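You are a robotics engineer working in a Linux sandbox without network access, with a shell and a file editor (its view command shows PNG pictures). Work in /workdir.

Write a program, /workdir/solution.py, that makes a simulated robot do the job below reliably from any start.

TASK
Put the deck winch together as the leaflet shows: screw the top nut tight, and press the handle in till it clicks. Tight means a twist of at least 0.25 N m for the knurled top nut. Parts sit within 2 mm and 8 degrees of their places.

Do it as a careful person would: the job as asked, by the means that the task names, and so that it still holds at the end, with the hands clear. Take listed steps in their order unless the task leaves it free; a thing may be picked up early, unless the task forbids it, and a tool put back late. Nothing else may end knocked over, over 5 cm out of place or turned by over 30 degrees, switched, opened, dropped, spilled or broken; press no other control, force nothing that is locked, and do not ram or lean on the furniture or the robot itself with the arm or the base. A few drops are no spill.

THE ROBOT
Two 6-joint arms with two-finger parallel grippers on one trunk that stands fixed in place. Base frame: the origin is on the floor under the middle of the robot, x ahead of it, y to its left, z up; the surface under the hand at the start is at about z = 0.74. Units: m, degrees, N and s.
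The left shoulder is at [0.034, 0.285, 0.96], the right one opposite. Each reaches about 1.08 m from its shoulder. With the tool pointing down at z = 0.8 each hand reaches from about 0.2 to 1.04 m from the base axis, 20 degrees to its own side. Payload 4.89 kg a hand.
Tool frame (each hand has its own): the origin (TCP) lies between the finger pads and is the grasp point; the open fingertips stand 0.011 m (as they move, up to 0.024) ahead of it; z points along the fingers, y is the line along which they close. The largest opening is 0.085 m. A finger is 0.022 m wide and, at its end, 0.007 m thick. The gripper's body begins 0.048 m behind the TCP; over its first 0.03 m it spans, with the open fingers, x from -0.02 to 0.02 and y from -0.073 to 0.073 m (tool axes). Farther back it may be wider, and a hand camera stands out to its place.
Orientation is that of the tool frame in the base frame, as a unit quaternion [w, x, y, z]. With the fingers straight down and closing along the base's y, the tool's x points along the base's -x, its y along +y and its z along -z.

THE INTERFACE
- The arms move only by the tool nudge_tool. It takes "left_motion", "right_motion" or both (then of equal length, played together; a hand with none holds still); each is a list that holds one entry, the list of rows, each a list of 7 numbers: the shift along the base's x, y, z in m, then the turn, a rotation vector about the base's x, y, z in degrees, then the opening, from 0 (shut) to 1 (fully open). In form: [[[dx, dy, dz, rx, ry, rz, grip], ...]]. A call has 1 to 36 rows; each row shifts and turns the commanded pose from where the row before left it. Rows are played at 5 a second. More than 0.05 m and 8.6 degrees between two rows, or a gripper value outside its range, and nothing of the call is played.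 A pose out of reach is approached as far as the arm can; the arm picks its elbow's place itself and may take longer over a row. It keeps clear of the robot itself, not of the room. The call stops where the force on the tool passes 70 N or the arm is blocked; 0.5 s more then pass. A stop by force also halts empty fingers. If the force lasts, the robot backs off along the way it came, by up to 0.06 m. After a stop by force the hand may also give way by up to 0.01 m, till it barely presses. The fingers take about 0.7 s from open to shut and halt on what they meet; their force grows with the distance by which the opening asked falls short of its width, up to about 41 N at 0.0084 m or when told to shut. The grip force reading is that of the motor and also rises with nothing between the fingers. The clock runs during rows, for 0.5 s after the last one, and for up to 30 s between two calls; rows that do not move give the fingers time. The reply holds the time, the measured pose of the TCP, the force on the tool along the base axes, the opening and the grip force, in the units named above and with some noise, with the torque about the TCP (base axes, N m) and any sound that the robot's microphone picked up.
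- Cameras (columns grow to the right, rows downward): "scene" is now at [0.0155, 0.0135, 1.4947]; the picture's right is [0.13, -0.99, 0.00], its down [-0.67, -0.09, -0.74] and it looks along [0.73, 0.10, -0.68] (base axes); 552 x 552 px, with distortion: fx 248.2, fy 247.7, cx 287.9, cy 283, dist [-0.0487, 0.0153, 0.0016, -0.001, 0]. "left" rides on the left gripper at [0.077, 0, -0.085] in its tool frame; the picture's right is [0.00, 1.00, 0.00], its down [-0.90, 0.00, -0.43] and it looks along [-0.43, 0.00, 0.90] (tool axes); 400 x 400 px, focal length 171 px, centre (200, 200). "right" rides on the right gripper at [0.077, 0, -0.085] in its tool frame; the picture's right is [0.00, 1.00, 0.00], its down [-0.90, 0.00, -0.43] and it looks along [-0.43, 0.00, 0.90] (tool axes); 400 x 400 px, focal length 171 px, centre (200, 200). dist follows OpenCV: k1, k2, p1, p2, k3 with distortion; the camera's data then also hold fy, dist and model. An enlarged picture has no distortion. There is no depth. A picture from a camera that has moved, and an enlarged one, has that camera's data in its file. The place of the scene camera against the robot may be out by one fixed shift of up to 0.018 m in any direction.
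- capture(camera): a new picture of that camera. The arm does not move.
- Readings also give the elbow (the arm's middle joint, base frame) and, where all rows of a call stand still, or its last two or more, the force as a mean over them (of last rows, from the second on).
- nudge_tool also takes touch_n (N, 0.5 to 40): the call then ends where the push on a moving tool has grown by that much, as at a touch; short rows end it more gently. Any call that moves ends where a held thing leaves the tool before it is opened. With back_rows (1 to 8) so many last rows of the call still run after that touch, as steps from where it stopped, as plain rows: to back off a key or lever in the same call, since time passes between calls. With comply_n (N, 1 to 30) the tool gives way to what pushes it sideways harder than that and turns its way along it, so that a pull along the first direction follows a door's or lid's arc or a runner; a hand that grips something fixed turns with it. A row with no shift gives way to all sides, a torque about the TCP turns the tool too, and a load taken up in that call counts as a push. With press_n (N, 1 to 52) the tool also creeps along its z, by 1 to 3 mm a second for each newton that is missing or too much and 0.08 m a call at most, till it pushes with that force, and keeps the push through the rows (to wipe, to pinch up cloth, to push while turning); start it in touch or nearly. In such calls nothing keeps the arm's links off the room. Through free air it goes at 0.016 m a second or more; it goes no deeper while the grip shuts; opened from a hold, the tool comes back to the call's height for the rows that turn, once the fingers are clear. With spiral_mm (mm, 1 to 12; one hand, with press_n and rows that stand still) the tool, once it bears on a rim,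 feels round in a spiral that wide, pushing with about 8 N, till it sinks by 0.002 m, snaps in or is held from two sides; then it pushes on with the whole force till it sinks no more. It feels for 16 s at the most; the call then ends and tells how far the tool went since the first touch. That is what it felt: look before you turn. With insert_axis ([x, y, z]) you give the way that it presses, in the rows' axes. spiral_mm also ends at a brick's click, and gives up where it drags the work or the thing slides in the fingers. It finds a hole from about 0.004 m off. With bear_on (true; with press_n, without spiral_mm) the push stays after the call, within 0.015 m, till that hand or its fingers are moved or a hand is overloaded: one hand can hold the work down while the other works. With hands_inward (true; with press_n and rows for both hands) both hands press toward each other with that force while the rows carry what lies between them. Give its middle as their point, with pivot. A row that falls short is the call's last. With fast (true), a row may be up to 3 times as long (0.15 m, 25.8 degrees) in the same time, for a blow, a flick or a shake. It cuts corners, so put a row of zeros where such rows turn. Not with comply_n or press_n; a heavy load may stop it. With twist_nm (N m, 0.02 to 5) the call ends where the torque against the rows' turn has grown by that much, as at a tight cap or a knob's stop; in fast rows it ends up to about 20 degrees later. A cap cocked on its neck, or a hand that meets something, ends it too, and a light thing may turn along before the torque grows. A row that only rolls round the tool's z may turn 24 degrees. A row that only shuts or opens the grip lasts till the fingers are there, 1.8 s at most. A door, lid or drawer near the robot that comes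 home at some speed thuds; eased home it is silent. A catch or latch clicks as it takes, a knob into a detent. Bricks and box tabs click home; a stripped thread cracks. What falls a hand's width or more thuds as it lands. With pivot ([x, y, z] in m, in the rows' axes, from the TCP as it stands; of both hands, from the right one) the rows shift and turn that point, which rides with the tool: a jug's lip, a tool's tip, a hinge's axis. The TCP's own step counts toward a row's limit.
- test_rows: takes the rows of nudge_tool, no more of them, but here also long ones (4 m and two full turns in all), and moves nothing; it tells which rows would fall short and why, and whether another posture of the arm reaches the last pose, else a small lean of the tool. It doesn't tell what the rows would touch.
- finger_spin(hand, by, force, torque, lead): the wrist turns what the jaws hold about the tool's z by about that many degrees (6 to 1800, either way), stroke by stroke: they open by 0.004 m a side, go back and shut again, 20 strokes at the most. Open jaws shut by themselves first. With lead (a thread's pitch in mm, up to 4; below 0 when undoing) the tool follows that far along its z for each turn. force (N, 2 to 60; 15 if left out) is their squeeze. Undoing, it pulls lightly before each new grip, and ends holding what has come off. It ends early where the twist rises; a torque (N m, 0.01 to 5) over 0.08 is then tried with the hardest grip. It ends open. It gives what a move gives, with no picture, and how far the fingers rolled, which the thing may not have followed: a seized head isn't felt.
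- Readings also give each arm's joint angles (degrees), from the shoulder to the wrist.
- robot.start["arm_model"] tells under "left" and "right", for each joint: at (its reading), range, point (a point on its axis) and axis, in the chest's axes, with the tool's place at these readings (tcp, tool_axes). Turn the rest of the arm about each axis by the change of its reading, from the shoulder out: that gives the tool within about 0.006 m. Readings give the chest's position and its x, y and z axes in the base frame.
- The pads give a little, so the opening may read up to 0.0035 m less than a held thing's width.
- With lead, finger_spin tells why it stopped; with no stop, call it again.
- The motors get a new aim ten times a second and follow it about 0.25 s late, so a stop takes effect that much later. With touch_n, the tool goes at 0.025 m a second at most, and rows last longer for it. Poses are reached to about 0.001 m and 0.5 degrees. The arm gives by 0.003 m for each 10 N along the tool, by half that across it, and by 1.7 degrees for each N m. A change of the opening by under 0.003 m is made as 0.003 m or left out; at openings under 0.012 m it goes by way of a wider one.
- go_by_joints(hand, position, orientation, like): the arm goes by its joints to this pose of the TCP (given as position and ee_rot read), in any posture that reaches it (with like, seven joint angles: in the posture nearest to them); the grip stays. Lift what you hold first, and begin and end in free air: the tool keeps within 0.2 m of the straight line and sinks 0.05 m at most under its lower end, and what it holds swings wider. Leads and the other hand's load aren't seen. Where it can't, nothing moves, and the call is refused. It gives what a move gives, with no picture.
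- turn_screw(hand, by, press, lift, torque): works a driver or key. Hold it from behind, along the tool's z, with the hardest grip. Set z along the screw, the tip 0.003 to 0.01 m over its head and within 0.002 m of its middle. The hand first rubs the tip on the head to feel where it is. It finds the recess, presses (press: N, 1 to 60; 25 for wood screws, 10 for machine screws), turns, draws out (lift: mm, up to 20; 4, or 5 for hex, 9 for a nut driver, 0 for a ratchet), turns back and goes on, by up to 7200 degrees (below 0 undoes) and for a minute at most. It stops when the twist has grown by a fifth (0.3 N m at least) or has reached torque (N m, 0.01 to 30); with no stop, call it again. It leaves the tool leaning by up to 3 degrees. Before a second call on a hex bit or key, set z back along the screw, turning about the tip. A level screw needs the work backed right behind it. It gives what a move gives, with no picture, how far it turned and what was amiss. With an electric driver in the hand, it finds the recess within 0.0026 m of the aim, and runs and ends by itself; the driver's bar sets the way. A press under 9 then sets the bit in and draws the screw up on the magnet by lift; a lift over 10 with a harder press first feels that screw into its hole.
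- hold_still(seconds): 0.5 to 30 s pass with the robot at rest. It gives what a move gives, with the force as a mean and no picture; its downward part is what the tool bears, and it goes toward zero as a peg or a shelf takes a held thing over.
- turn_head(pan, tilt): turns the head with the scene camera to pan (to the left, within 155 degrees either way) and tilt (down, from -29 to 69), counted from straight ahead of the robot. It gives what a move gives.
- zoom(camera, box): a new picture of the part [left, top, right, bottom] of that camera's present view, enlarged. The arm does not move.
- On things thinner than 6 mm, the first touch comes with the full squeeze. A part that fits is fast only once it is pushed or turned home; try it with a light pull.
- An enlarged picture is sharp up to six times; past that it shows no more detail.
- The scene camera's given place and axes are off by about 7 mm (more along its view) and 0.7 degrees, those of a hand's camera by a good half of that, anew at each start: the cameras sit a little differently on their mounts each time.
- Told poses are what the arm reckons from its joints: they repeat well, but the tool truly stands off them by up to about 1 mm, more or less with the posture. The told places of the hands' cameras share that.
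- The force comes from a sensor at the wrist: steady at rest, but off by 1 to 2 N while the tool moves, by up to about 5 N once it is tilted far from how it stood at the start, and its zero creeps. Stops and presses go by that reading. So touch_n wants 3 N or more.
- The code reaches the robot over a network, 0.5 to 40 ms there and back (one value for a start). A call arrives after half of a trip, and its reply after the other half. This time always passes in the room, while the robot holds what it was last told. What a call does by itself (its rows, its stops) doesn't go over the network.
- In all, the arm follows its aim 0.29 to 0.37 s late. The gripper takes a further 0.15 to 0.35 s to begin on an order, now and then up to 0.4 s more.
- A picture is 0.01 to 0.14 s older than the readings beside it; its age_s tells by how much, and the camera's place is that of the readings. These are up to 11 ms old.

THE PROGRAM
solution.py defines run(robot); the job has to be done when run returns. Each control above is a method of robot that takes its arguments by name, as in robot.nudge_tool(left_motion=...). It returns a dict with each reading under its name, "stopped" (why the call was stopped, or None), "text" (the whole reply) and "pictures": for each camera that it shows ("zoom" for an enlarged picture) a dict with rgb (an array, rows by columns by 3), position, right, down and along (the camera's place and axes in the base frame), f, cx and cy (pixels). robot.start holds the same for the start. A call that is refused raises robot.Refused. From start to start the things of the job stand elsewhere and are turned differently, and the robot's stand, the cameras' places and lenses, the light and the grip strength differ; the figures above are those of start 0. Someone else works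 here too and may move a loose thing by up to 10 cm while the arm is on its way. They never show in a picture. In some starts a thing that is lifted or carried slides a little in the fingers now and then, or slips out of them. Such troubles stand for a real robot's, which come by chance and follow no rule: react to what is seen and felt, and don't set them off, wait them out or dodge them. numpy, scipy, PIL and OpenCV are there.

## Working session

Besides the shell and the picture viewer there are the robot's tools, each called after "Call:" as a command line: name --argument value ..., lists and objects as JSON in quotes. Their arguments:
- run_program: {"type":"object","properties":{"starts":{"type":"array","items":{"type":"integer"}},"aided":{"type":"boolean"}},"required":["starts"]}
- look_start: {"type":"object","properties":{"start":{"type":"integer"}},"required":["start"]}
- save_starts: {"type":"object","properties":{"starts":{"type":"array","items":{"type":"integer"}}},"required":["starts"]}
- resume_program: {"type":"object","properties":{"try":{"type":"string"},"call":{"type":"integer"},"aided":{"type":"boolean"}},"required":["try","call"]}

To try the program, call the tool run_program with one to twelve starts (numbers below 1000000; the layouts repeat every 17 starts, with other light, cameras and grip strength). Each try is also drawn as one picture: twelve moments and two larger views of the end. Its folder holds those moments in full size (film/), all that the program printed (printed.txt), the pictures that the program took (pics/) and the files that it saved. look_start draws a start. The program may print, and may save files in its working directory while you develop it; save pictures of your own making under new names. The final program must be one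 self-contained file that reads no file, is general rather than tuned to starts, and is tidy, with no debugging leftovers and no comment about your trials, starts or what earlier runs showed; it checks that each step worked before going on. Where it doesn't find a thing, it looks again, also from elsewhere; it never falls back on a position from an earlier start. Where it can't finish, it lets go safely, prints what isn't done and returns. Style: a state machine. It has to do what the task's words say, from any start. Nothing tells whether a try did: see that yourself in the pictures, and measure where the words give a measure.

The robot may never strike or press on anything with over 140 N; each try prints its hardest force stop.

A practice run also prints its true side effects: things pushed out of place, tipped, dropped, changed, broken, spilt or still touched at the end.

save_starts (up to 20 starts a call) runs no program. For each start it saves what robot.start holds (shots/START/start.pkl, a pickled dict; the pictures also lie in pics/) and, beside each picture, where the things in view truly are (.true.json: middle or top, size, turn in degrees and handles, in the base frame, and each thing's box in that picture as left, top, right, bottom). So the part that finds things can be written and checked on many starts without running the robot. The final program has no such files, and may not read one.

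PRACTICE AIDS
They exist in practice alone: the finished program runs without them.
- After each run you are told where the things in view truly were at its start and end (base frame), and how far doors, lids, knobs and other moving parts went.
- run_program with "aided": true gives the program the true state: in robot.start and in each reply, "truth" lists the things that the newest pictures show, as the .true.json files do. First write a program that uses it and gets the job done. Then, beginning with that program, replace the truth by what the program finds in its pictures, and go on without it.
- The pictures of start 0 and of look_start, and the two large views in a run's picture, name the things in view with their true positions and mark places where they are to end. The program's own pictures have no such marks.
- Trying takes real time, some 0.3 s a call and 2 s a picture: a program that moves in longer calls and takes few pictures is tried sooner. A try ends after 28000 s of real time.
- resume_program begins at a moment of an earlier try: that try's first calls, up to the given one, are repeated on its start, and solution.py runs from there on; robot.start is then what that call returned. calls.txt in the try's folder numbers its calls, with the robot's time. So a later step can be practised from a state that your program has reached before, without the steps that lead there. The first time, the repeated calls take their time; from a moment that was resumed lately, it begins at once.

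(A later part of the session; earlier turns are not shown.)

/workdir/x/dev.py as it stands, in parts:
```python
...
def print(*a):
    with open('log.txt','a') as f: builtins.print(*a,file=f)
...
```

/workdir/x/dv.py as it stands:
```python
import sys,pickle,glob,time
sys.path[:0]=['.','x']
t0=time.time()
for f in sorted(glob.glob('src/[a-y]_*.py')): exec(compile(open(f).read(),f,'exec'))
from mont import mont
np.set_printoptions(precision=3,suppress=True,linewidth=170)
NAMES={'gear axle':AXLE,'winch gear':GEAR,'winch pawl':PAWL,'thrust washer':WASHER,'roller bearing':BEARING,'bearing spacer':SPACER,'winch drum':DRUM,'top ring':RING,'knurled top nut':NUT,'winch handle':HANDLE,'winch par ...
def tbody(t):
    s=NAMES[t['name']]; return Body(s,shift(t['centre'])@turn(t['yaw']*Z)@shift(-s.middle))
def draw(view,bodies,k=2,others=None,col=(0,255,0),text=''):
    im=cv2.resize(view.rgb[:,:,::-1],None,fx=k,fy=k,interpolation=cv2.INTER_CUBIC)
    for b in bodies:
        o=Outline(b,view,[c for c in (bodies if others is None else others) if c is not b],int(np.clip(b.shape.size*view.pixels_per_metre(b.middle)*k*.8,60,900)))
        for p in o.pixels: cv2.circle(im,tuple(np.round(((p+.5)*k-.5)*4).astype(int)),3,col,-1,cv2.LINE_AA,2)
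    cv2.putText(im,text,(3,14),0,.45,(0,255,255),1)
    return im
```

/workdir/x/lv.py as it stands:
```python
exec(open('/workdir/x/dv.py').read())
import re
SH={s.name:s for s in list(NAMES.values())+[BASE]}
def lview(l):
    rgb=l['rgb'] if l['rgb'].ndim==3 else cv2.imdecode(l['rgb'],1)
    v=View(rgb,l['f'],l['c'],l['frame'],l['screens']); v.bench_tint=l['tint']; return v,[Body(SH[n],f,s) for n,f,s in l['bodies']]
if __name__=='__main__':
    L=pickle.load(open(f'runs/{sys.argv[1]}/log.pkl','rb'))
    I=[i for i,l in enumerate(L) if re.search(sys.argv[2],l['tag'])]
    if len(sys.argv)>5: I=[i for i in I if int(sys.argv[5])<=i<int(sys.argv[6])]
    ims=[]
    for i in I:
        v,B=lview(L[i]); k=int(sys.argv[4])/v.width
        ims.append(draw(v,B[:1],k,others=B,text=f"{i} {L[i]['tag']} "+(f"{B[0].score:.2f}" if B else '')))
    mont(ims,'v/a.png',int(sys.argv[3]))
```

Call:
run_program --starts '[1,2,6,9,14]' --aided true

```text
start 1: the program ran to its end; ended at 2925 s after 1050 calls; force stops 0; side effects: none; picture: runs/012_start1/film.png
truly, at the start (base frame, m): gear axle middle [0.635, -0.162, 0.754], turned -153.0 degrees; winch gear middle [0.519, -0.011, 0.747], turned -9.0 degrees; winch pawl middle [0.884, -0.172, 0.75], turned -173.0 degrees; roller bearing middle [0.663, -0.272, 0.751], turned -155.0 degrees; gear axle middle [0.663, 0.246, 0.754], turned -42.0 degrees; winch gear middle [0.751, 0.309, 0.747], turned -70.0 degrees; winch pawl middle [0.858, -0.016, 0.75], turned -156.0 degrees; roller bearing middle [0.599, -0.115, 0.751], turned 89.0 degrees; thrust washer middle [0.858, 0.167, 0.763], turned -90.0 degrees; bearing spacer middle [1.008, -0.019, 0.746], turned 92.0 degrees; winch drum middle [0.625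, -0.383, 0.784], turned 121.0 degrees; top ring middle [0.855, 0.075, 0.765], turned -90.0 degrees; knurled top nut middle [0.687, 0.104, 0.746], turned -138.0 degrees; winch handle middle [0.855, -0.428, 0.797], turned -85.0 degrees; winch parts board middle [0.81, 0.115, 0.753], turned -90.0 degrees; leaflet middle [0.991, 0.26, 0.873], turned 90.0 degrees
truly, at the end (base frame, m): gear axle middle [0.823, -0.1, 0.778], turned 7.0 degrees; winch gear middle [0.757, -0.1, 0.778], turned -9.0 degrees; winch pawl middle [0.884, -0.172, 0.75], turned -173.0 degrees; roller bearing middle [0.663, -0.272, 0.751], turned -155.0 degrees; winch gear middle [0.751, 0.309, 0.747], turned -70.0 degrees; winch pawl middle [0.858, -0.016, 0.75], turned -156.0 degrees; roller bearing middle [0.599, -0.115, 0.751], turned 89.0 degrees; thrust washer middle [0.858, 0.167, 0.763], turned -90.0 degrees; bearing spacer middle [1.008, -0.019, 0.746], turned 92.0 degrees; winch drum middle [0.625, -0.383, 0.784], turned 121.0 degrees; top ring middle [0.855, 0.075, 0.765], turned -90.0 degrees; knurled top nut middle [0.687, 0.104, 0.746], turned -138.0 degrees; winch handle middle [0.855, -0.428, 0.797], turned -85.0 degrees
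truly, parts that move: anchor down button slides from 0 (shut) to 3 (open) mm: -0 at the start, -0 to -0 on the way, -0 at the end
left 12

start 2: the program did not end by itself; ended at 25469 s after 11879 calls; force stops 0; side effects: none; picture: runs/012_start2/film.png
truly, at the start (base frame, m): gear axle middle [0.63, -0.009, 0.754], turned -99.0 degrees; winch gear middle [0.883, 0.059, 0.747], turned -122.0 degrees; winch pawl middle [0.643, -0.082, 0.75], turned 149.0 degrees; roller bearing middle [0.944, 0.014, 0.751], turned 18.0 degrees; gear axle middle [0.662, 0.382, 0.754], turned 44.0 degrees; winch gear middle [0.701, 0.474, 0.747], turned 148.0 degrees; roller bearing middle [0.559, -0.043, 0.751], turned -35.0 degrees; thrust washer middle [0.808, 0.267, 0.763], turned -90.0 degrees; bearing spacer middle [0.73, -0.174, 0.746], turned -32.0 degrees; winch drum middle [0.696, -0.287, 0.784], turned 92.0 degrees; top ring middle [0.805, 0.175, 0.765], turned -90.0 degrees; knurled top nut middle [0.606, 0.077, 0.746], turned -49.0 degrees; winch handle middle [0.804, -0.347, 0.797], turned -92.0 degrees; winch parts board middle [0.76, 0.215, 0.753], turned -90.0 degrees; leaflet middle [0.941, 0.36, 0.873], turned 90.0 degrees
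truly, at the end (base frame, m): gear axle middle [0.707, 0.0, 0.778], turned 99.0 degrees; winch gear middle [0.708, 0.0, 0.778], turned -128.0 degrees; winch pawl middle [0.643, -0.082, 0.75], turned 149.0 degrees; roller bearing middle [0.944, 0.014, 0.751], turned 18.0 degrees; gear axle middle [0.773, 0.0, 0.778], turned -126.0 degrees; winch gear middle [0.772, 0.0, 0.778], turned 111.0 degrees; roller bearing middle [0.559, -0.043, 0.751], turned -35.0 degrees; thrust washer middle [0.808, 0.267, 0.763], turned -90.0 degrees; bearing spacer middle [0.73, -0.174, 0.746], turned -32.0 degrees; winch drum middle [0.696, -0.287, 0.784], turned 92.0 degrees; top ring middle [0.805, 0.175, 0.765], turned -90.0 degrees; knurled top nut middle [0.606, 0.077, 0.746], turned -49.0 degrees; winch handle middle [0.804, -0.347, 0.797], turned -92.0 degrees; winch parts board middle [0.76, 0.215, 0.753], turned -90.0 degrees; handle rest middle [0.804, -0.345, 0.754], turned -92.0 degrees; leaflet middle [0.983, -0.282, 0.873], turned -91.0 degrees
truly, parts that move: anchor down button slides from 0 (shut) to 3 (open) mm: -0 at the start, -0 to -0 on the way, -0 at the end

start 6: the program ran to its end; ended at 1439 s after 557 calls; force stops 0; side effects: none; picture: runs/012_start6/film.png
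truly, at the start (base frame, m): winch gear middle [0.883, 0.43, 0.747], turned -72.0 degrees; winch pawl middle [0.937, 0.089, 0.75], turned -123.0 degrees; roller bearing middle [0.9, -0.07, 0.751], turned 84.0 degrees; winch gear middle [0.771, 0.5, 0.747], turned 1.0 degrees; winch pawl middle [0.76, -0.345, 0.75], turned -99.0 degrees; roller bearing middle [0.681, 0.053, 0.751], turned -16.0 degrees; thrust washer middle [0.881, 0.321, 0.763], turned -94.0 degrees; bearing spacer middle [0.993, 0.07, 0.746], turned -36.0 degrees; winch drum middle [0.747, -0.211, 0.784], turned 56.0 degrees; top ring middle [0.872, 0.229, 0.765], turned -94.0 degrees; knurled top nut middle [0.71, -0.01, 0.746], turned 176.0 degrees; winch handle middle [0.88, -0.291, 0.797], turned -93.0 degrees; handle rest middle [0.881, -0.289, 0.754], turned -93.0 degrees; anchor down button middle [0.58, -0.696, 0.778], slid to -0.0 (shut 0.0, open 0.003)
truly, at the end (base frame, m): winch gear middle [0.84, 0.082, 0.781], turned -158.0 degrees; winch pawl middle [0.967, 0.038, 0.744], turned -145.0 degrees; roller bearing middle [0.9, -0.07, 0.751], turned 84.0 degrees; winch gear middle [0.84, 0.018, 0.781], turned 51.0 degrees; winch pawl middle [0.873, 0.046, 0.774], turned -90.0 degrees; roller bearing middle [0.681, 0.053, 0.751], turned -16.0 degrees; thrust washer middle [0.881, 0.321, 0.763], turned -94.0 degrees; bearing spacer middle [0.993, 0.07, 0.746], turned -36.0 degrees; winch drum middle [0.747, -0.211, 0.784], turned 56.0 degrees; top ring middle [0.872, 0.229, 0.765], turned -94.0 degrees; knurled top nut middle [0.71, -0.01, 0.746], turned 176.0 degrees; winch handle middle [0.88, -0.291, 0.797], turned -93.0 degrees; anchor down button middle [0.58, -0.696, 0.778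], slid to -0.0 (shut 0.0, open 0.003)
truly, parts that move: anchor down button slides from 0 (shut) to 3 (open) mm: -0 at the start, -0 to -0 on the way, -0 at the end
left 9

start 9: the program ran to its end; ended at 1182 s after 449 calls; force stops 0; side effects: none; picture: runs/012_start9/film.png
truly, at the start (base frame, m): gear axle middle [0.529, 0.197, 0.754], turned -149.0 degrees; winch gear middle [0.72, 0.385, 0.747], turned 160.0 degrees; winch pawl middle [0.938, -0.038, 0.75], turned -110.0 degrees; roller bearing middle [1.004, -0.061, 0.751], turned 79.0 degrees; winch gear middle [0.804, 0.374, 0.747], turned 67.0 degrees; winch pawl middle [0.642, 0.054, 0.75], turned -148.0 degrees; roller bearing middle [0.686, -0.209, 0.751], turned -90.0 degrees; thrust washer middle [0.828, 0.262, 0.763], turned -89.0 degrees; bearing spacer middle [0.736, -0.152, 0.746], turned -173.0 degrees; winch drum middle [0.733, -0.459, 0.784], turned -97.0 degrees; top ring middle [0.827, 0.17, 0.765], turned -89.0 degrees; knurled top nut middle [0.65, 0.101, 0.746], turned -84.0 degrees; winch handle middle [0.857, -0.329, 0.797], turned -86.0 degrees; winch parts board middle [0.781, 0.208, 0.753], turned -89.0 degrees
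truly, at the end (base frame, m): gear axle middle [0.79, -0.018, 0.778], turned 147.0 degrees; winch gear middle [0.79, -0.018, 0.781], turned 81.0 degrees; winch pawl middle [0.823, -0.054, 0.774], turned -90.0 degrees; roller bearing middle [1.004, -0.061, 0.751], turned 79.0 degrees; winch gear middle [0.79, -0.082, 0.781], turned 142.0 degrees; winch pawl middle [0.702, -0.016, 0.744], turned 31.0 degrees; roller bearing middle [0.686, -0.209, 0.751], turned -90.0 degrees; thrust washer middle [0.828, 0.262, 0.763], turned -89.0 degrees; bearing spacer middle [0.736, -0.152, 0.746], turned -173.0 degrees; winch drum middle [0.733, -0.459, 0.784], turned -97.0 degrees; top ring middle [0.827, 0.17, 0.765], turned -89.0 degrees; knurled top nut middle [0.65, 0.101, 0.746], turned -84.0 degrees; winch handle middle [0.857, -0.329, 0.797], turned -86.0 degrees
truly, parts that move: anchor down button slides from 0 (shut) to 3 (open) mm: -0 at the start, -0 to -0 on the way, -0 at the end
left 9

start 14: the program ran to its end; ended at 2681 s after 971 calls; force stops 0; side effects: none; picture: runs/012_start14/film.png
truly, at the start (base frame, m): gear axle middle [0.782, 0.248, 0.754], turned -166.0 degrees; winch gear middle [0.681, 0.315, 0.747], turned 140.0 degrees; winch pawl middle [0.621, 0.134, 0.75], turned -131.0 degrees; roller bearing middle [0.551, -0.274, 0.751], turned -85.0 degrees; gear axle middle [0.598, -0.158, 0.754], turned -147.0 degrees; winch gear middle [0.545, 0.133, 0.747], turned 127.0 degrees; winch pawl middle [0.612, 0.038, 0.75], turned 34.0 degrees; roller bearing middle [0.572, -0.095, 0.751], turned 84.0 degrees; thrust washer middle [0.808, 0.167, 0.763], turned -90.0 degrees; bearing spacer middle [0.672,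 -0.292, 0.746], turned 110.0 degrees; winch drum middle [0.692, -0.422, 0.784], turned 80.0 degrees; top ring middle [0.805, 0.075, 0.765], turned -90.0 degrees; knurled top nut middle [0.717, 0.165, 0.758], turned 137.0 degrees; winch handle middle [0.82, -0.399, 0.797], turned -95.0 degrees; winch parts board middle [0.76, 0.115, 0.753], turned -90.0 degrees; leaflet middle [0.941, 0.26, 0.873], turned 90.0 degrees
truly, at the end (base frame, m): gear axle middle [0.74, -0.068, 0.778], turned 120.0 degrees; winch gear middle [0.741, -0.132, 0.781], turned -159.0 degrees; winch pawl middle [0.773, -0.104, 0.774], turned -90.0 degrees; gear axle middle [0.74, -0.132, 0.778], turned -88.0 degrees; winch gear middle [0.74, -0.068, 0.781], turned 81.0 degrees; winch pawl middle [0.707, -0.096, 0.774], turned 90.0 degrees; roller bearing middle [0.74, -0.1, 0.84], turned 83.0 degrees; thrust washer middle [0.74, -0.1, 0.792], turned -121.0 degrees; winch drum middle [0.74, -0.1, 0.809], turned 106.0 degrees; top ring middle [0.741, -0.1, 0.857], turned -103.0 degrees; knurled top nut middle [0.74, -0.1, 0.867], turned 151.0 degrees; winch handle middle [0.74, -0.177, 0.908], turned -90.0 degrees
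truly, parts that move: anchor down button slides from 0 (shut) to 3 (open) mm: -0 at the start, -0 to -0 on the way, -0 at the end
left 1
```

```bash
cd /workdir && for s in 1 2 6 9 14; do echo "== $s"; grep -m1 overview runs/012_start$s/log.txt | cut -c1-70; grep -m1 " cal " runs/012_start$s/log.txt; done; tail -12 runs/012_start2/log.txt | cut -c1-200; grep -v "touch_\|\] \(grasp\|carry\|inspect\|approach\|insert\)" runs/012_start14/log.txt | head -120 | cut -c1-190
```

```text
== 1
   overview ['base 0.63 [785.7 -97.2 806.7] yaw 1 tilt 0', 'parts boar
   cal True 39 [ 790.2 -100.   740. ] 90.02 [-2.22  2.38 -3.87  0.46] [-1.42 -0.93 10.32  0.46]
== 2
   overview ['base 0.66 [765.3   4.2 806.8] yaw 179 tilt 0', 'parts bo
   cal True 43 [740.1  -0.1 740. ] -90.00 [-2.55  4.33 -5.43  0.5 ] [ 3.15 -1.45 -0.69  0.5 ]
== 6
   overview ['base 0.62 [845.2  59.9 806.8] yaw 0 tilt 0', 'parts boar
   cal True 40 [839.9  50.4 740. ] 0.15 [ 3.04 -4.86 -9.2   0.32] [ 4.78  0.24 -2.56  0.32]
== 9
   overview ['base 0.58 [800.5 -66.  806.8] yaw 1 tilt 0', 'parts boar
   cal True 38 [790.2 -48.7 740. ] 0.09 [ 0.91  3.27 -7.97  0.25] [-0.17 -1.27 -2.77  0.25]
== 14
   overview ['base 0.62 [ 741.2 -110.   806.8] yaw 0 tilt 0', 'parts b
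   cal True 41 [740.3 -99.9 740. ] 0.03 [-2.3   1.77  4.45  0.5 ] [-0.48  0.12  8.1   0.5 ]
[11865 t25437 r27975 c2037] approach gear
   plan left pick lean 0 put lean 0 w 28.2 cost 0.17 0.15 0.03 goal 0.0 
[11868 t25444 r27980 c2037] grasp gear
   11869 touch_=6 [-0.37  0.2   0.18 -0.01 -0.36 -0.1 ] F [-7.5 -0.5 -5.3] M [-0.05 -0.9  -0.14] w 44.5 0.2 
[11871 t25452 r27985 c2037] carry gear
   load True 0.90 [ 0.13  0.21  0.1   0.02 -0.88 -0.45] nominal err [ 0.3 -0.3  0.1] tt 0
[11873 t25456 r27989 c2037] insert gear
   11874 touch_=4 [ 0.24 -0.06 20.77  0.16  0.33  0.14] F [-7.6 -0.7 -5.7] M [ 0.   -0.92 -0.14] w 27.6 38.0 
   11875 touch_=4 [ 0.44  0.04 14.57  0.16  0.33  0.14] F [-7.5 -0.4 -5.9] M [-0.04 -0.9  -0.14] w 27.6 38.0 
   11876 touch_=4 [0.33 0.24 6.27 0.16 0.33 0.14] F [-7.1 -0.5 -6.1] M [-0.04 -0.86 -0.13] w 27.6 37.8 
   11877 touch_=4 [-0.07 -0.06 -2.94  0.16  0.33  0.14] F [-7.9 -0.6 -4.8] M [-0.02 -0.87 -0.13] w 27.6 37.6 
[11879 t25469 r27999 c2037] inspect gear
[0 t0 r0 c1] find_base gear axle
   overview ['base 0.62 [ 741.2 -110.   806.8] yaw 0 tilt 0', 'parts board 0.77 [761.1 104.1 753. ] yaw -90 tilt 0', 'leaflet 0.83 [941.2 249.5 872.5] yaw 90 tilt 0', 'leaflet 0.55 [ 975.3 -
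[5 t7 r12 c2] calibrate gear axle
   cal True 41 [740.3 -99.9 740. ] 0.03 [-2.3   1.77  4.45  0.5 ] [-0.48  0.12  8.1   0.5 ]
[30 t67 r72 c6] search gear axle
   known parts board 0.46 [760.4 115.3 753. ] yaw -90 tilt 0 
   known leaflet 0.47 [942.5 260.9 872.5] yaw 90 tilt 0 
   known leaflet 0.19 [ 974.3 -450.9  872.5] yaw -91 tilt 0 
   known handle rest 0.81 [ 819.5 -398.   754. ] yaw -95 tilt 0 err [-0.5 -1.   0. ] tt 0
   known drum 0.80 [ 692.2 -421.3  784. ] yaw 1 tilt 0 err [0.2 0.7 0. ] tt 0
   known handle 0.94 [ 820.2 -398.8  795.1] yaw -96 tilt 1 err [ 0.2  0.2 -1.9] tt 0
   known bearing spacer 1.08 [ 672.3 -292.1  746. ] yaw -1 tilt 0 err [ 0.3 -0.1  0. ] tt 0
   known thrust washer 1.12 [808.  167.  768.5] yaw -3 tilt 0 err [-0.  -0.   5.5] tt 0
   known gear axle 1.01 [782.  248.5 754. ] yaw 7 tilt 0 err [0.  0.5 0. ] tt 0
   known pawl 1.00 [621.5 133.8 750. ] yaw -131 tilt 0 err [ 0.5 -0.2  0. ] tt 0
   known gear axle 0.98 [ 598.1 -158.2  754. ] yaw -1 tilt 0 err [ 0.1 -0.2  0. ] tt 0
   known pawl 0.98 [611.9  38.7 750. ] yaw 34 tilt 0 err [-0.1  0.7  0. ] tt 0
   known top nut 1.03 [717.3 165.  758. ] yaw 1 tilt 0 err [ 0.3 -0.  -0. ] tt 0
   known gear 0.94 [545.7 132.6 747. ] yaw 16 tilt 0 err [ 0.7 -0.4  0. ] tt 0
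   known gear 0.90 [681.3 314.8 747. ] yaw -2 tilt 0 err [ 0.3 -0.2  0. ] tt 0
   known top ring 1.02 [804.9  75.  765. ] yaw 7 tilt 0 err [-0.1  0.  -0. ] tt 0
   known roller bearing 0.73 [ 550.9 -274.1  751. ] yaw 13 tilt 0 err [-0.1 -0.1  0. ] tt 0
   known roller bearing 0.69 [571.9 -95.8 751. ] yaw -21 tilt 0 err [-0.1 -0.8  0. ] tt 0
[474 t1187 r1578 c410] locate gear axle
   study gear axle 0.87 [781.8 248.2 754. ] yaw 164 tilt 0 err [-0.2  0.2  0. ] tt 0
   plan left pick lean 0 put lean 0 w 10.0 cost 0.17 0.00 0.40 goal 0.0 
   load True 0.85 [-0.04 -0.32 -0.03  0.16  0.33  0.11] nominal err [0.2 0.4 0.5] tt 0
   sits True 0.89 [ 0.   -0.    0.43 -1.33  0.04 -0.41] err [0.3 0.1 0. ] tt 0
The gear axle is in place.
[495 t1246 r1641 c411] locate gear axle
   study gear axle 0.93 [ 598.  -158.3  754. ] yaw -11 tilt 0 err [ 0.  -0.3  0. ] tt 0
   plan right pick lean 0 put lean 0 w 10.0 cost 0.17 0.01 0.43 goal 0.0 
   load True 0.88 [-0.28  0.23 -0.23 -0.04  0.3   0.09] nominal err [ 0.3 -0.1  0.1] tt 0
   sits True 0.97 [ 0.   -0.    0.32  0.02 -0.91  1.23] err [0.3 0.1 0. ] tt 0
The gear axle is in place.
[514 t1296 r1697 c414] locate gear
   study gear 0.92 [545.2 132.4 747. ] yaw 16 tilt 0 err [ 0.2 -0.6  0. ] tt 0
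   plan left pick lean 0 put lean 0 w 28.2 cost 0.17 0.02 0.11 goal 0.0 
   load True 0.83 [-0.23 -0.24 -0.18  0.02 -0.64  0.14] nominal err [0.6 0.4 0.3] tt 0
   sits True 0.50 [ 0.    0.   -0.2   0.43 -3.83  1.77] err [0.3 0.1 0. ] tt 0
The gear is in place.
[534 t1349 r1761 c415] locate gear
   study gear 0.97 [681.2 314.6 747. ] yaw -2 tilt 0 err [ 0.2 -0.4  0. ] tt 0
   plan left pick lean 0 put lean 0 w 28.2 cost 0.17 0.02 0.22 goal 0.0 
   load True 0.83 [-0.23 -0.21 -0.19  0.16 -0.93  0.16] nominal err [ 0.3 -0.3  0. ] tt 0
   sits True 0.66 [0.   0.   0.78 0.98 2.34 1.34] err [-0.7  0.1  0. ] tt 0
The gear is in place.
[553 t1396 r1818 c417] locate pawl
   study pawl 0.82 [621.8 133.7 750. ] yaw -131 tilt 0 err [ 0.8 -0.3  0. ] tt 0
   plan right pick lean 10 put lean 10 w 17.6 cost 0.17 0.28 0.64 goal 0.0 
   load True 0.73 [-0.33  0.25 -0.25  0.34  0.36 -0.11] nominal err [ 0.5 -0.4 -0.6] tt 0
   sits True 0.83 [-0.    0.    0.55  0.33  5.17 -0.19] err [ 0.3 -0.1  0. ] tt 0
The pawl is in place.
[572 t1448 r1876 c419] locate pawl
   study pawl 0.88 [611.7  38.3 750. ] yaw 34 tilt 0 err [-0.3  0.3  0. ] tt 0
   plan left pick lean 10 put lean 10 w 17.6 cost 0.17 0.11 0.39 goal 0.0 
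   load True 0.78 [ 0.04  0.08  0.03  1.38 -0.65  0.85] nominal err [ 0.3  0.2 -0.8] tt 0
   sits True 0.78 [-0.    0.    0.38  1.9  -4.07  1.02] err [0.3 0.3 0. ] tt 0
The pawl is in place.
[591 t1499 r1932 c421] locate thrust washer
   study thrust washer 0.92 [808.4 167.  763.5] yaw 45 tilt 0 err [ 0.4 -0.   0.5] tt 0
   plan left pick lean 38 put lean 38 w 42.5 cost 0.87 0.04 0.11 goal 0.0 
   load True 0.66 [-0.14 -0.24 -0.09 -0.11 -0.32  0.05] nominal err [ 0.6 -0.4 -0.6] tt 0
   sits True 0.87 [ 0.    0.   -0.29 -1.61 -1.3  -1.58] err [0.3 0.1 0.5] tt 0
The thrust washer is in place.
[610 t1550 r1994 c425] locate roller bearing
   study roller bearing 0.69 [ 551.3 -274.2  751. ] yaw -180 tilt 0 err [ 0.3 -0.2  0. ] tt 0
   plan left pick lean 0 put lean 0 w 36.0 cost 0.10 0.00 0.27 goal 0.0 
   load True 0.70 [ 0.36 -0.22  0.25 -0.09  0.85 -0.07] nominal err [0.2 0.  0.1] tt 0
   sits True 0.69 [ 0.    0.    0.66 -0.7   0.28 -4.31] err [0.3 0.1 0. ] tt 0
The roller bearing is in place.
[632 t1616 r2068 c430] locate bearing spacer
   study bearing spacer 1.03 [ 672.2 -292.3  746. ] yaw -149 tilt 0 err [ 0.2 -0.3  0. ] tt 0
   plan right pick lean 0 put lean 0 w 34.0 cost 0.00 0.00 0.32 goal 0.0 
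   load True 0.89 [-0.14  0.4  -0.11  0.07 -2.04  0.13] nominal err [ 0.  -0.4 -0.6] tt 0
   649 press_=9 spiral=2 [-0.69 -0.42  0.17  0.17 -0.53 -0.05] F [1.5 1.  0.8] M [-0.09  0.04 -0.02] w 33.1 48.8 ['the right tool went since the first touch: [-0.0007, -0.0006, 0.0]', 'stopp
   sits True 0.92 [ 0.    0.   -1.53 -0.74 -0.88 -2.25] err [0.3 0.1 0. ] tt 0
The bearing spacer is in place.
[653 t1672 r2139 c431] locate roller bearing
   study roller bearing 0.60 [571.9 -95.4 751. ] yaw 0 tilt 0 err [-0.1 -0.4  0. ] tt 0
   plan left pick lean 0 put lean 0 w 36.0 cost 0.00 0.01 0.00 goal 0.0 
   load True 0.71 [ 0.34 -0.19  0.26 -0.19  0.85 -0.12] nominal err [ 0.   0.3 -0.6] tt 0
   670 press_=9 spiral=2 [-0.98 -0.28 -0.37 -0.1  -0.81 -0.21] F [0.4 0.5 0.3] M [-0.08 -0.01  0.02] w 35.6 50.8 ['the left tool went since the first touch: [-0.0012, -0.0001, 0.0]', 'stoppe
   sits True 0.48 [-0.    0.    0.14  3.98  1.85  1.42] err [0.3 0.1 0. ] tt 0
The roller bearing is in place.
[674 t1730 r2224 c436] locate drum
   study drum 0.85 [ 692.6 -421.6  784. ] yaw -25 tilt 0 err [0.6 0.4 0. ] tt 0
   plan right pick lean 0 put lean 0 w 60.0 cost 0.00 0.00 0.00 goal 0.0 
   load True 0.89 [0.27 0.4  0.18 0.11 0.07 0.03] nominal err [0.5 0.2 0.2] tt 0
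   sits True 0.93 [ 0.    0.   -0.14  0.01  0.06  1.76] err [0.3 0.1 0. ] tt 0
The drum is in place.
[694 t1784 r2291 c437] locate top ring
   study top ring 0.86 [805.4  74.9 765. ] yaw 117 tilt 0 err [ 0.4 -0.1 -0. ] tt 0
   plan left pick lean 0 put lean 0 w 58.0 cost 0.00 0.00 0.50 goal 0.0 
   load True 0.80 [ 0.24 -0.2   0.18 -0.19  0.22 -0.  ] nominal err [ 0.5 -0.5  0.2] tt 0
   sits True 0.80 [-0.    0.    0.84 -1.26  1.75  1.97] err [-0.7  0.1  0. ] tt 1
The top ring is in place.
[714 t1837 r2347 c440] locate top nut
   study top nut 0.91 [717.2 164.9 758. ] yaw 42 tilt 0 err [ 0.2 -0.1 -0. ] tt 0
   plan left pick lean 0 put lean 0 w 39.5 cost 0.00 0.31 0.24 goal 0.0 
   load True 0.86 [-0.02 -0.21 -0.01 -0.15 -0.28  0.04] nominal err [-0.   0.3  0.3] tt 0
[729 t1872 r2389 c442] screw_nut top nut
   730 press_=5 [-0.07 -0.29  5.91 -0.13  0.15 -0.2 ] F [-2.1  0.   5. ] M [0.   0.01 0.07] w 39.3 51.1 
   731 by=720 force=20 torque=0.42 lead=2 [-0.37 -0.29  2.01 -0.02  0.12  0.28] F [ 0.1  0.6 -0.4] M [-0.08  0.04  0.02] w 58.0 0.0 ['fingers rolled: 720.0', 'strokes: 6']
   732 by=720 force=20 torque=0.42 lead=2 [ -0.18   0.01   0.5   -0.13   0.56 -75.54] F [-0.3  0.2 -0.1] M [-0.02 -0.03  0.03] w 58.0 0.0 ['fingers rolled: 274.0', 'strokes: 4', 'stopped: th
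   sits True 0.79 [ 0.    0.    0.97 -0.24 -0.25  0.67] err [0.3 0.1 0.3] tt 0
The top nut is in place.
[735 t1963 r2508 c442] locate handle
   study handle 0.88 [ 820.3 -399.5  796.8] yaw -95 tilt 0 err [ 0.3 -0.5 -0.2] tt 0
   plan right pick lean 0 put lean 0 w 20.5 cost 0.00 0.18 0.20 goal 0.0 
[747 t1995 r2540 c443] gauge handle
   gauged 0.67 [ 0.4   0.48 -1.08 -0.38 -0.09 -0.01] err [ 0.7 -0.4  0.1] tt 0
[762 t2034 r2593 c447] locate handle
   study handle 0.88 [ 740.1 -176.7  908.6] yaw -90 tilt 0 err [ 0.1  0.3 -0.4] tt 0
[766 t2040 r2600 c448] press_handle handle
   771 press_=20 [740.68 -98.31 919.62] F [-1.2  0.5 19.8] M [0.14 0.05 0.05] w 0.0 41.0 
   772 press_=35 [740.58 -98.21 919.32] F [-2.3  2.6 34.7] M [0.21 0.11 0.05] w 0.0 40.8 
   773 press_=45 [740.28 -97.91 918.62] F [-7.4  5.  45.7] M [0.19 0.18 0.03] w 0.0 40.7 ['heard: snap']
   774 SHORT [ 28.  56.  38.  95.  90. -62.] [ -0.5   -0.   -25.7    0.08   0.57  -0.  ] F [-0.2 -0.3 -0.2] M [0.05 0.01 0.03] w 0.0 38.2 
   sits False 0.14 [ 0.    0.    0.65 -0.95 -0.03 -0.02] err [ 0.3  0.5 -0.5] tt 0
```

```bash
cd /workdir && cat > x/s.sh <<'E'
#!/bin/bash
# short view of a log
grep -v "touch_\|\] \(grasp\|carry\|inspect\|approach\|insert\|recover\)\|is in place\|overview" runs/$1/log.txt | cut -c1-${2:-170}
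E
chmod +x x/s.sh; x/s.sh 012_start6 | sed -n '/locate pawl/,$p' | head -32; echo; x/s.sh 012_start9 | sed -n '/locate pawl/,$p' | head -32; python - <<'E'
import pickle,collections
for s in (1,6,9,14):
    L=pickle.load(open(f'runs/012_start{s}/log.pkl','rb'))
    print(s,collections.Counter(l['tag'].split(' ',1)[1] for l in L if ' ' in l['tag']))
E
```

```text
[394 t918 r1172 c226] locate pawl
   study pawl 0.89 [936.7  89.2 750. ] yaw -123 tilt 0 err [-0.3  0.2 -0. ] tt 0
   plan left pick lean 10 put lean 10 w 17.6 cost 0.17 0.98 0.04 goal 2.3 pawl 0.00 [640.  155.7 750. ] yaw -90 tilt 0
   load True 0.93 [ 0.57 -0.27  0.38 -0.69 -1.04 -0.56] nominal err [0.3 0.4 0. ] tt 0
[406 t952 r1213 c231] set_down pawl
Setback: the pawl needs another hold.
[410 t960 r1221 c231] locate pawl
   study pawl 0.88 [639.  156.2 750. ] yaw -90 tilt 0 err [-1.   0.2  0. ] tt 0
   plan left pick lean 0 put lean 0 w 17.6 cost 0.00 0.03 1.25 goal 0.0 
   load False 0.24 [-0.04  0.34 -0.03 -0.54 -0.43  0.06] nominal err [-0.7  0.3 -0.3] tt 0
[422 t989 r1253 c232] gauge pawl
   gauged 0.30 [-6.58  0.2  -4.06  0.95 10.72  1.15] err [5.8 0.6 3.8] tt 0
Setback: the pawl does not show well in the hand.
[426 t1000 r1270 c234] put_aside pawl
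[427 t1007 r1280 c234] set_down pawl
Setback: the pawl needs another hold.
[431 t1015 r1288 c234] locate pawl
   study pawl 0.87 [639.8 155.3 750. ] yaw -90 tilt 0 err [-0.2  0.3  0. ] tt 0
   plan left pick lean 0 put lean 0 w 17.6 cost 0.00 0.02 1.25 goal 0.0 
Setback: the pawl slipped out of the hand.
[444 t1046 r1323 c236] search pawl
   known pawl 0.84 [966.6  38.9 741.4] yaw -145 tilt 90 err [-0.4  0.9 -2.6] tt 90
[461 t1096 r1386 c250] locate pawl
   study pawl 0.94 [ 760.  -344.9  750. ] yaw -99 tilt 0 err [-0.   0.1  0. ] tt 0
   plan right pick lean 0 put lean 0 w 17.6 cost 0.00 0.01 0.11 goal 2.2 pawl 0.00 [644.3 160.  750. ] yaw 0 tilt 0
   load True 0.82 [-0.04 -0.07 -0.03 -0.34 -1.37 -0.17] nominal err [-0.4 -0.  -0.1] tt 0
[475 t1141 r1436 c254] set_down pawl
Setback: the pawl needs another hold.
[479 t1149 r1445 c254] locate pawl
   study pawl 0.90 [644.6 160.2 750. ] yaw -0 tilt 0 err [-0.4  0.2  0. ] tt 0
   plan left pick lean 0 put lean 0 w 17.6 cost 0.00 0.16 1.04 goal 0.0 
   load True 0.78 [ 0.58 -0.11  0.39  0.26 -0.87  0.15] nominal err [-0.6  0.1  0.3] tt 0

[323 t795 r1012 c188] locate pawl
   study pawl 0.92 [642.4  55.  750. ] yaw -148 tilt 0 err [0.4 1.  0. ] tt 0
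   plan right pick lean 0 put lean 0 w 17.6 cost 0.00 0.19 0.92 goal 0.0 
Setback: the pawl slipped out of the hand.
[337 t836 r1052 c189] search pawl
   known pawl 0.83 [702.1 -15.  742.6] yaw 31 tilt 91 err [ 0.1  1.  -1.4] tt 90
[353 t876 r1113 c210] locate pawl
   study pawl 0.93 [937.7 -37.  750. ] yaw -110 tilt 0 err [-0.3  1.   0. ] tt 0
   plan left pick lean 20 put lean 20 w 17.6 cost 0.43 0.26 0.07 goal 2.1 pawl 0.00 [617. -63. 750.] yaw -135 tilt 0
   load True 0.93 [-0.24 -0.25 -0.15  0.18 -0.97 -0.63] nominal err [-0.3  1.9 -0.4] tt 0
[367 t924 r1165 c215] set_down pawl
Setback: the pawl needs another hold.
[371 t933 r1175 c215] locate pawl
   study pawl 0.86 [617.  -63.7 750. ] yaw -134 tilt 0 err [-0.   1.3  0. ] tt 0
   plan right pick lean 0 put lean 0 w 17.6 cost 0.00 0.23 0.92 goal 0.0 
   load True 0.77 [-0.03 -0.16 -0.02 -0.38  0.35 -0.15] nominal err [ 0.   1.3 -0.3] tt 0
   sits True 0.88 [-0.   -0.   -0.22 -0.4  -0.5   0.95] err [0.2 1.1 0. ] tt 0
[390 t982 r1229 c217] locate pawl
   study pawl 0.83 [702.2 -15.1 744. ] yaw 31 tilt 90 err [ 0.2  0.9 -0. ] tt 90
Setback: no hand gets at the pawl.
[396 t1004 r1252 c221] locate pawl
   study pawl 0.87 [702.4 -14.8 743.6] yaw 30 tilt 90 err [ 0.4  1.2 -0.4] tt 90
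Setback: no hand gets at the pawl.
[400 t1018 r1269 c224] locate pawl
   study pawl 0.88 [702.3 -15.  743.5] yaw 31 tilt 90 err [ 0.3  1.  -0.5] tt 90
Setback: no hand gets at the pawl.
[404 t1031 r1284 c228] locate pawl
   study pawl 0.85 [702.3 -14.6 744.1] yaw 31 tilt 90 err [0.3 1.4 0.1] tt 90
Setback: no hand gets at the pawl.
[408 t1044 r1299 c232] locate pawl
   study pawl 0.86 [702.4 -14.7 743.8] yaw 31 tilt 90 err [ 0.4  1.3 -0.2] tt 90
Setback: no hand gets at the pawl.
1 Counter({'roller bearing': 49, 'gear axle': 24, 'gear': 21, 'handle': 12, 'drum': 1, 'bearing spacer': 1, 'thrust washer': 1})
6 Counter({'roller bearing': 62, 'gear axle': 34, 'gear': 13, 'drum': 7, 'handle': 6, 'bearing spacer': 1, 'thrust washer': 1, 'pawl': 1})
9 Counter({'roller bearing': 50, 'gear axle': 19, 'gear': 16, 'drum': 6, 'bearing spacer': 4, 'thrust washer': 2, 'handle': 1, 'pawl': 1})
14 Counter({'roller bearing': 110, 'gear axle': 37, 'gear': 35, 'drum': 5, 'handle': 1, 'bearing spacer': 1, 'thrust washer': 1})
```

```bash
cd /workdir && python x/lv.py 012_start6 'search.* ' 10 190 0 104
```

```text
(no output)
```

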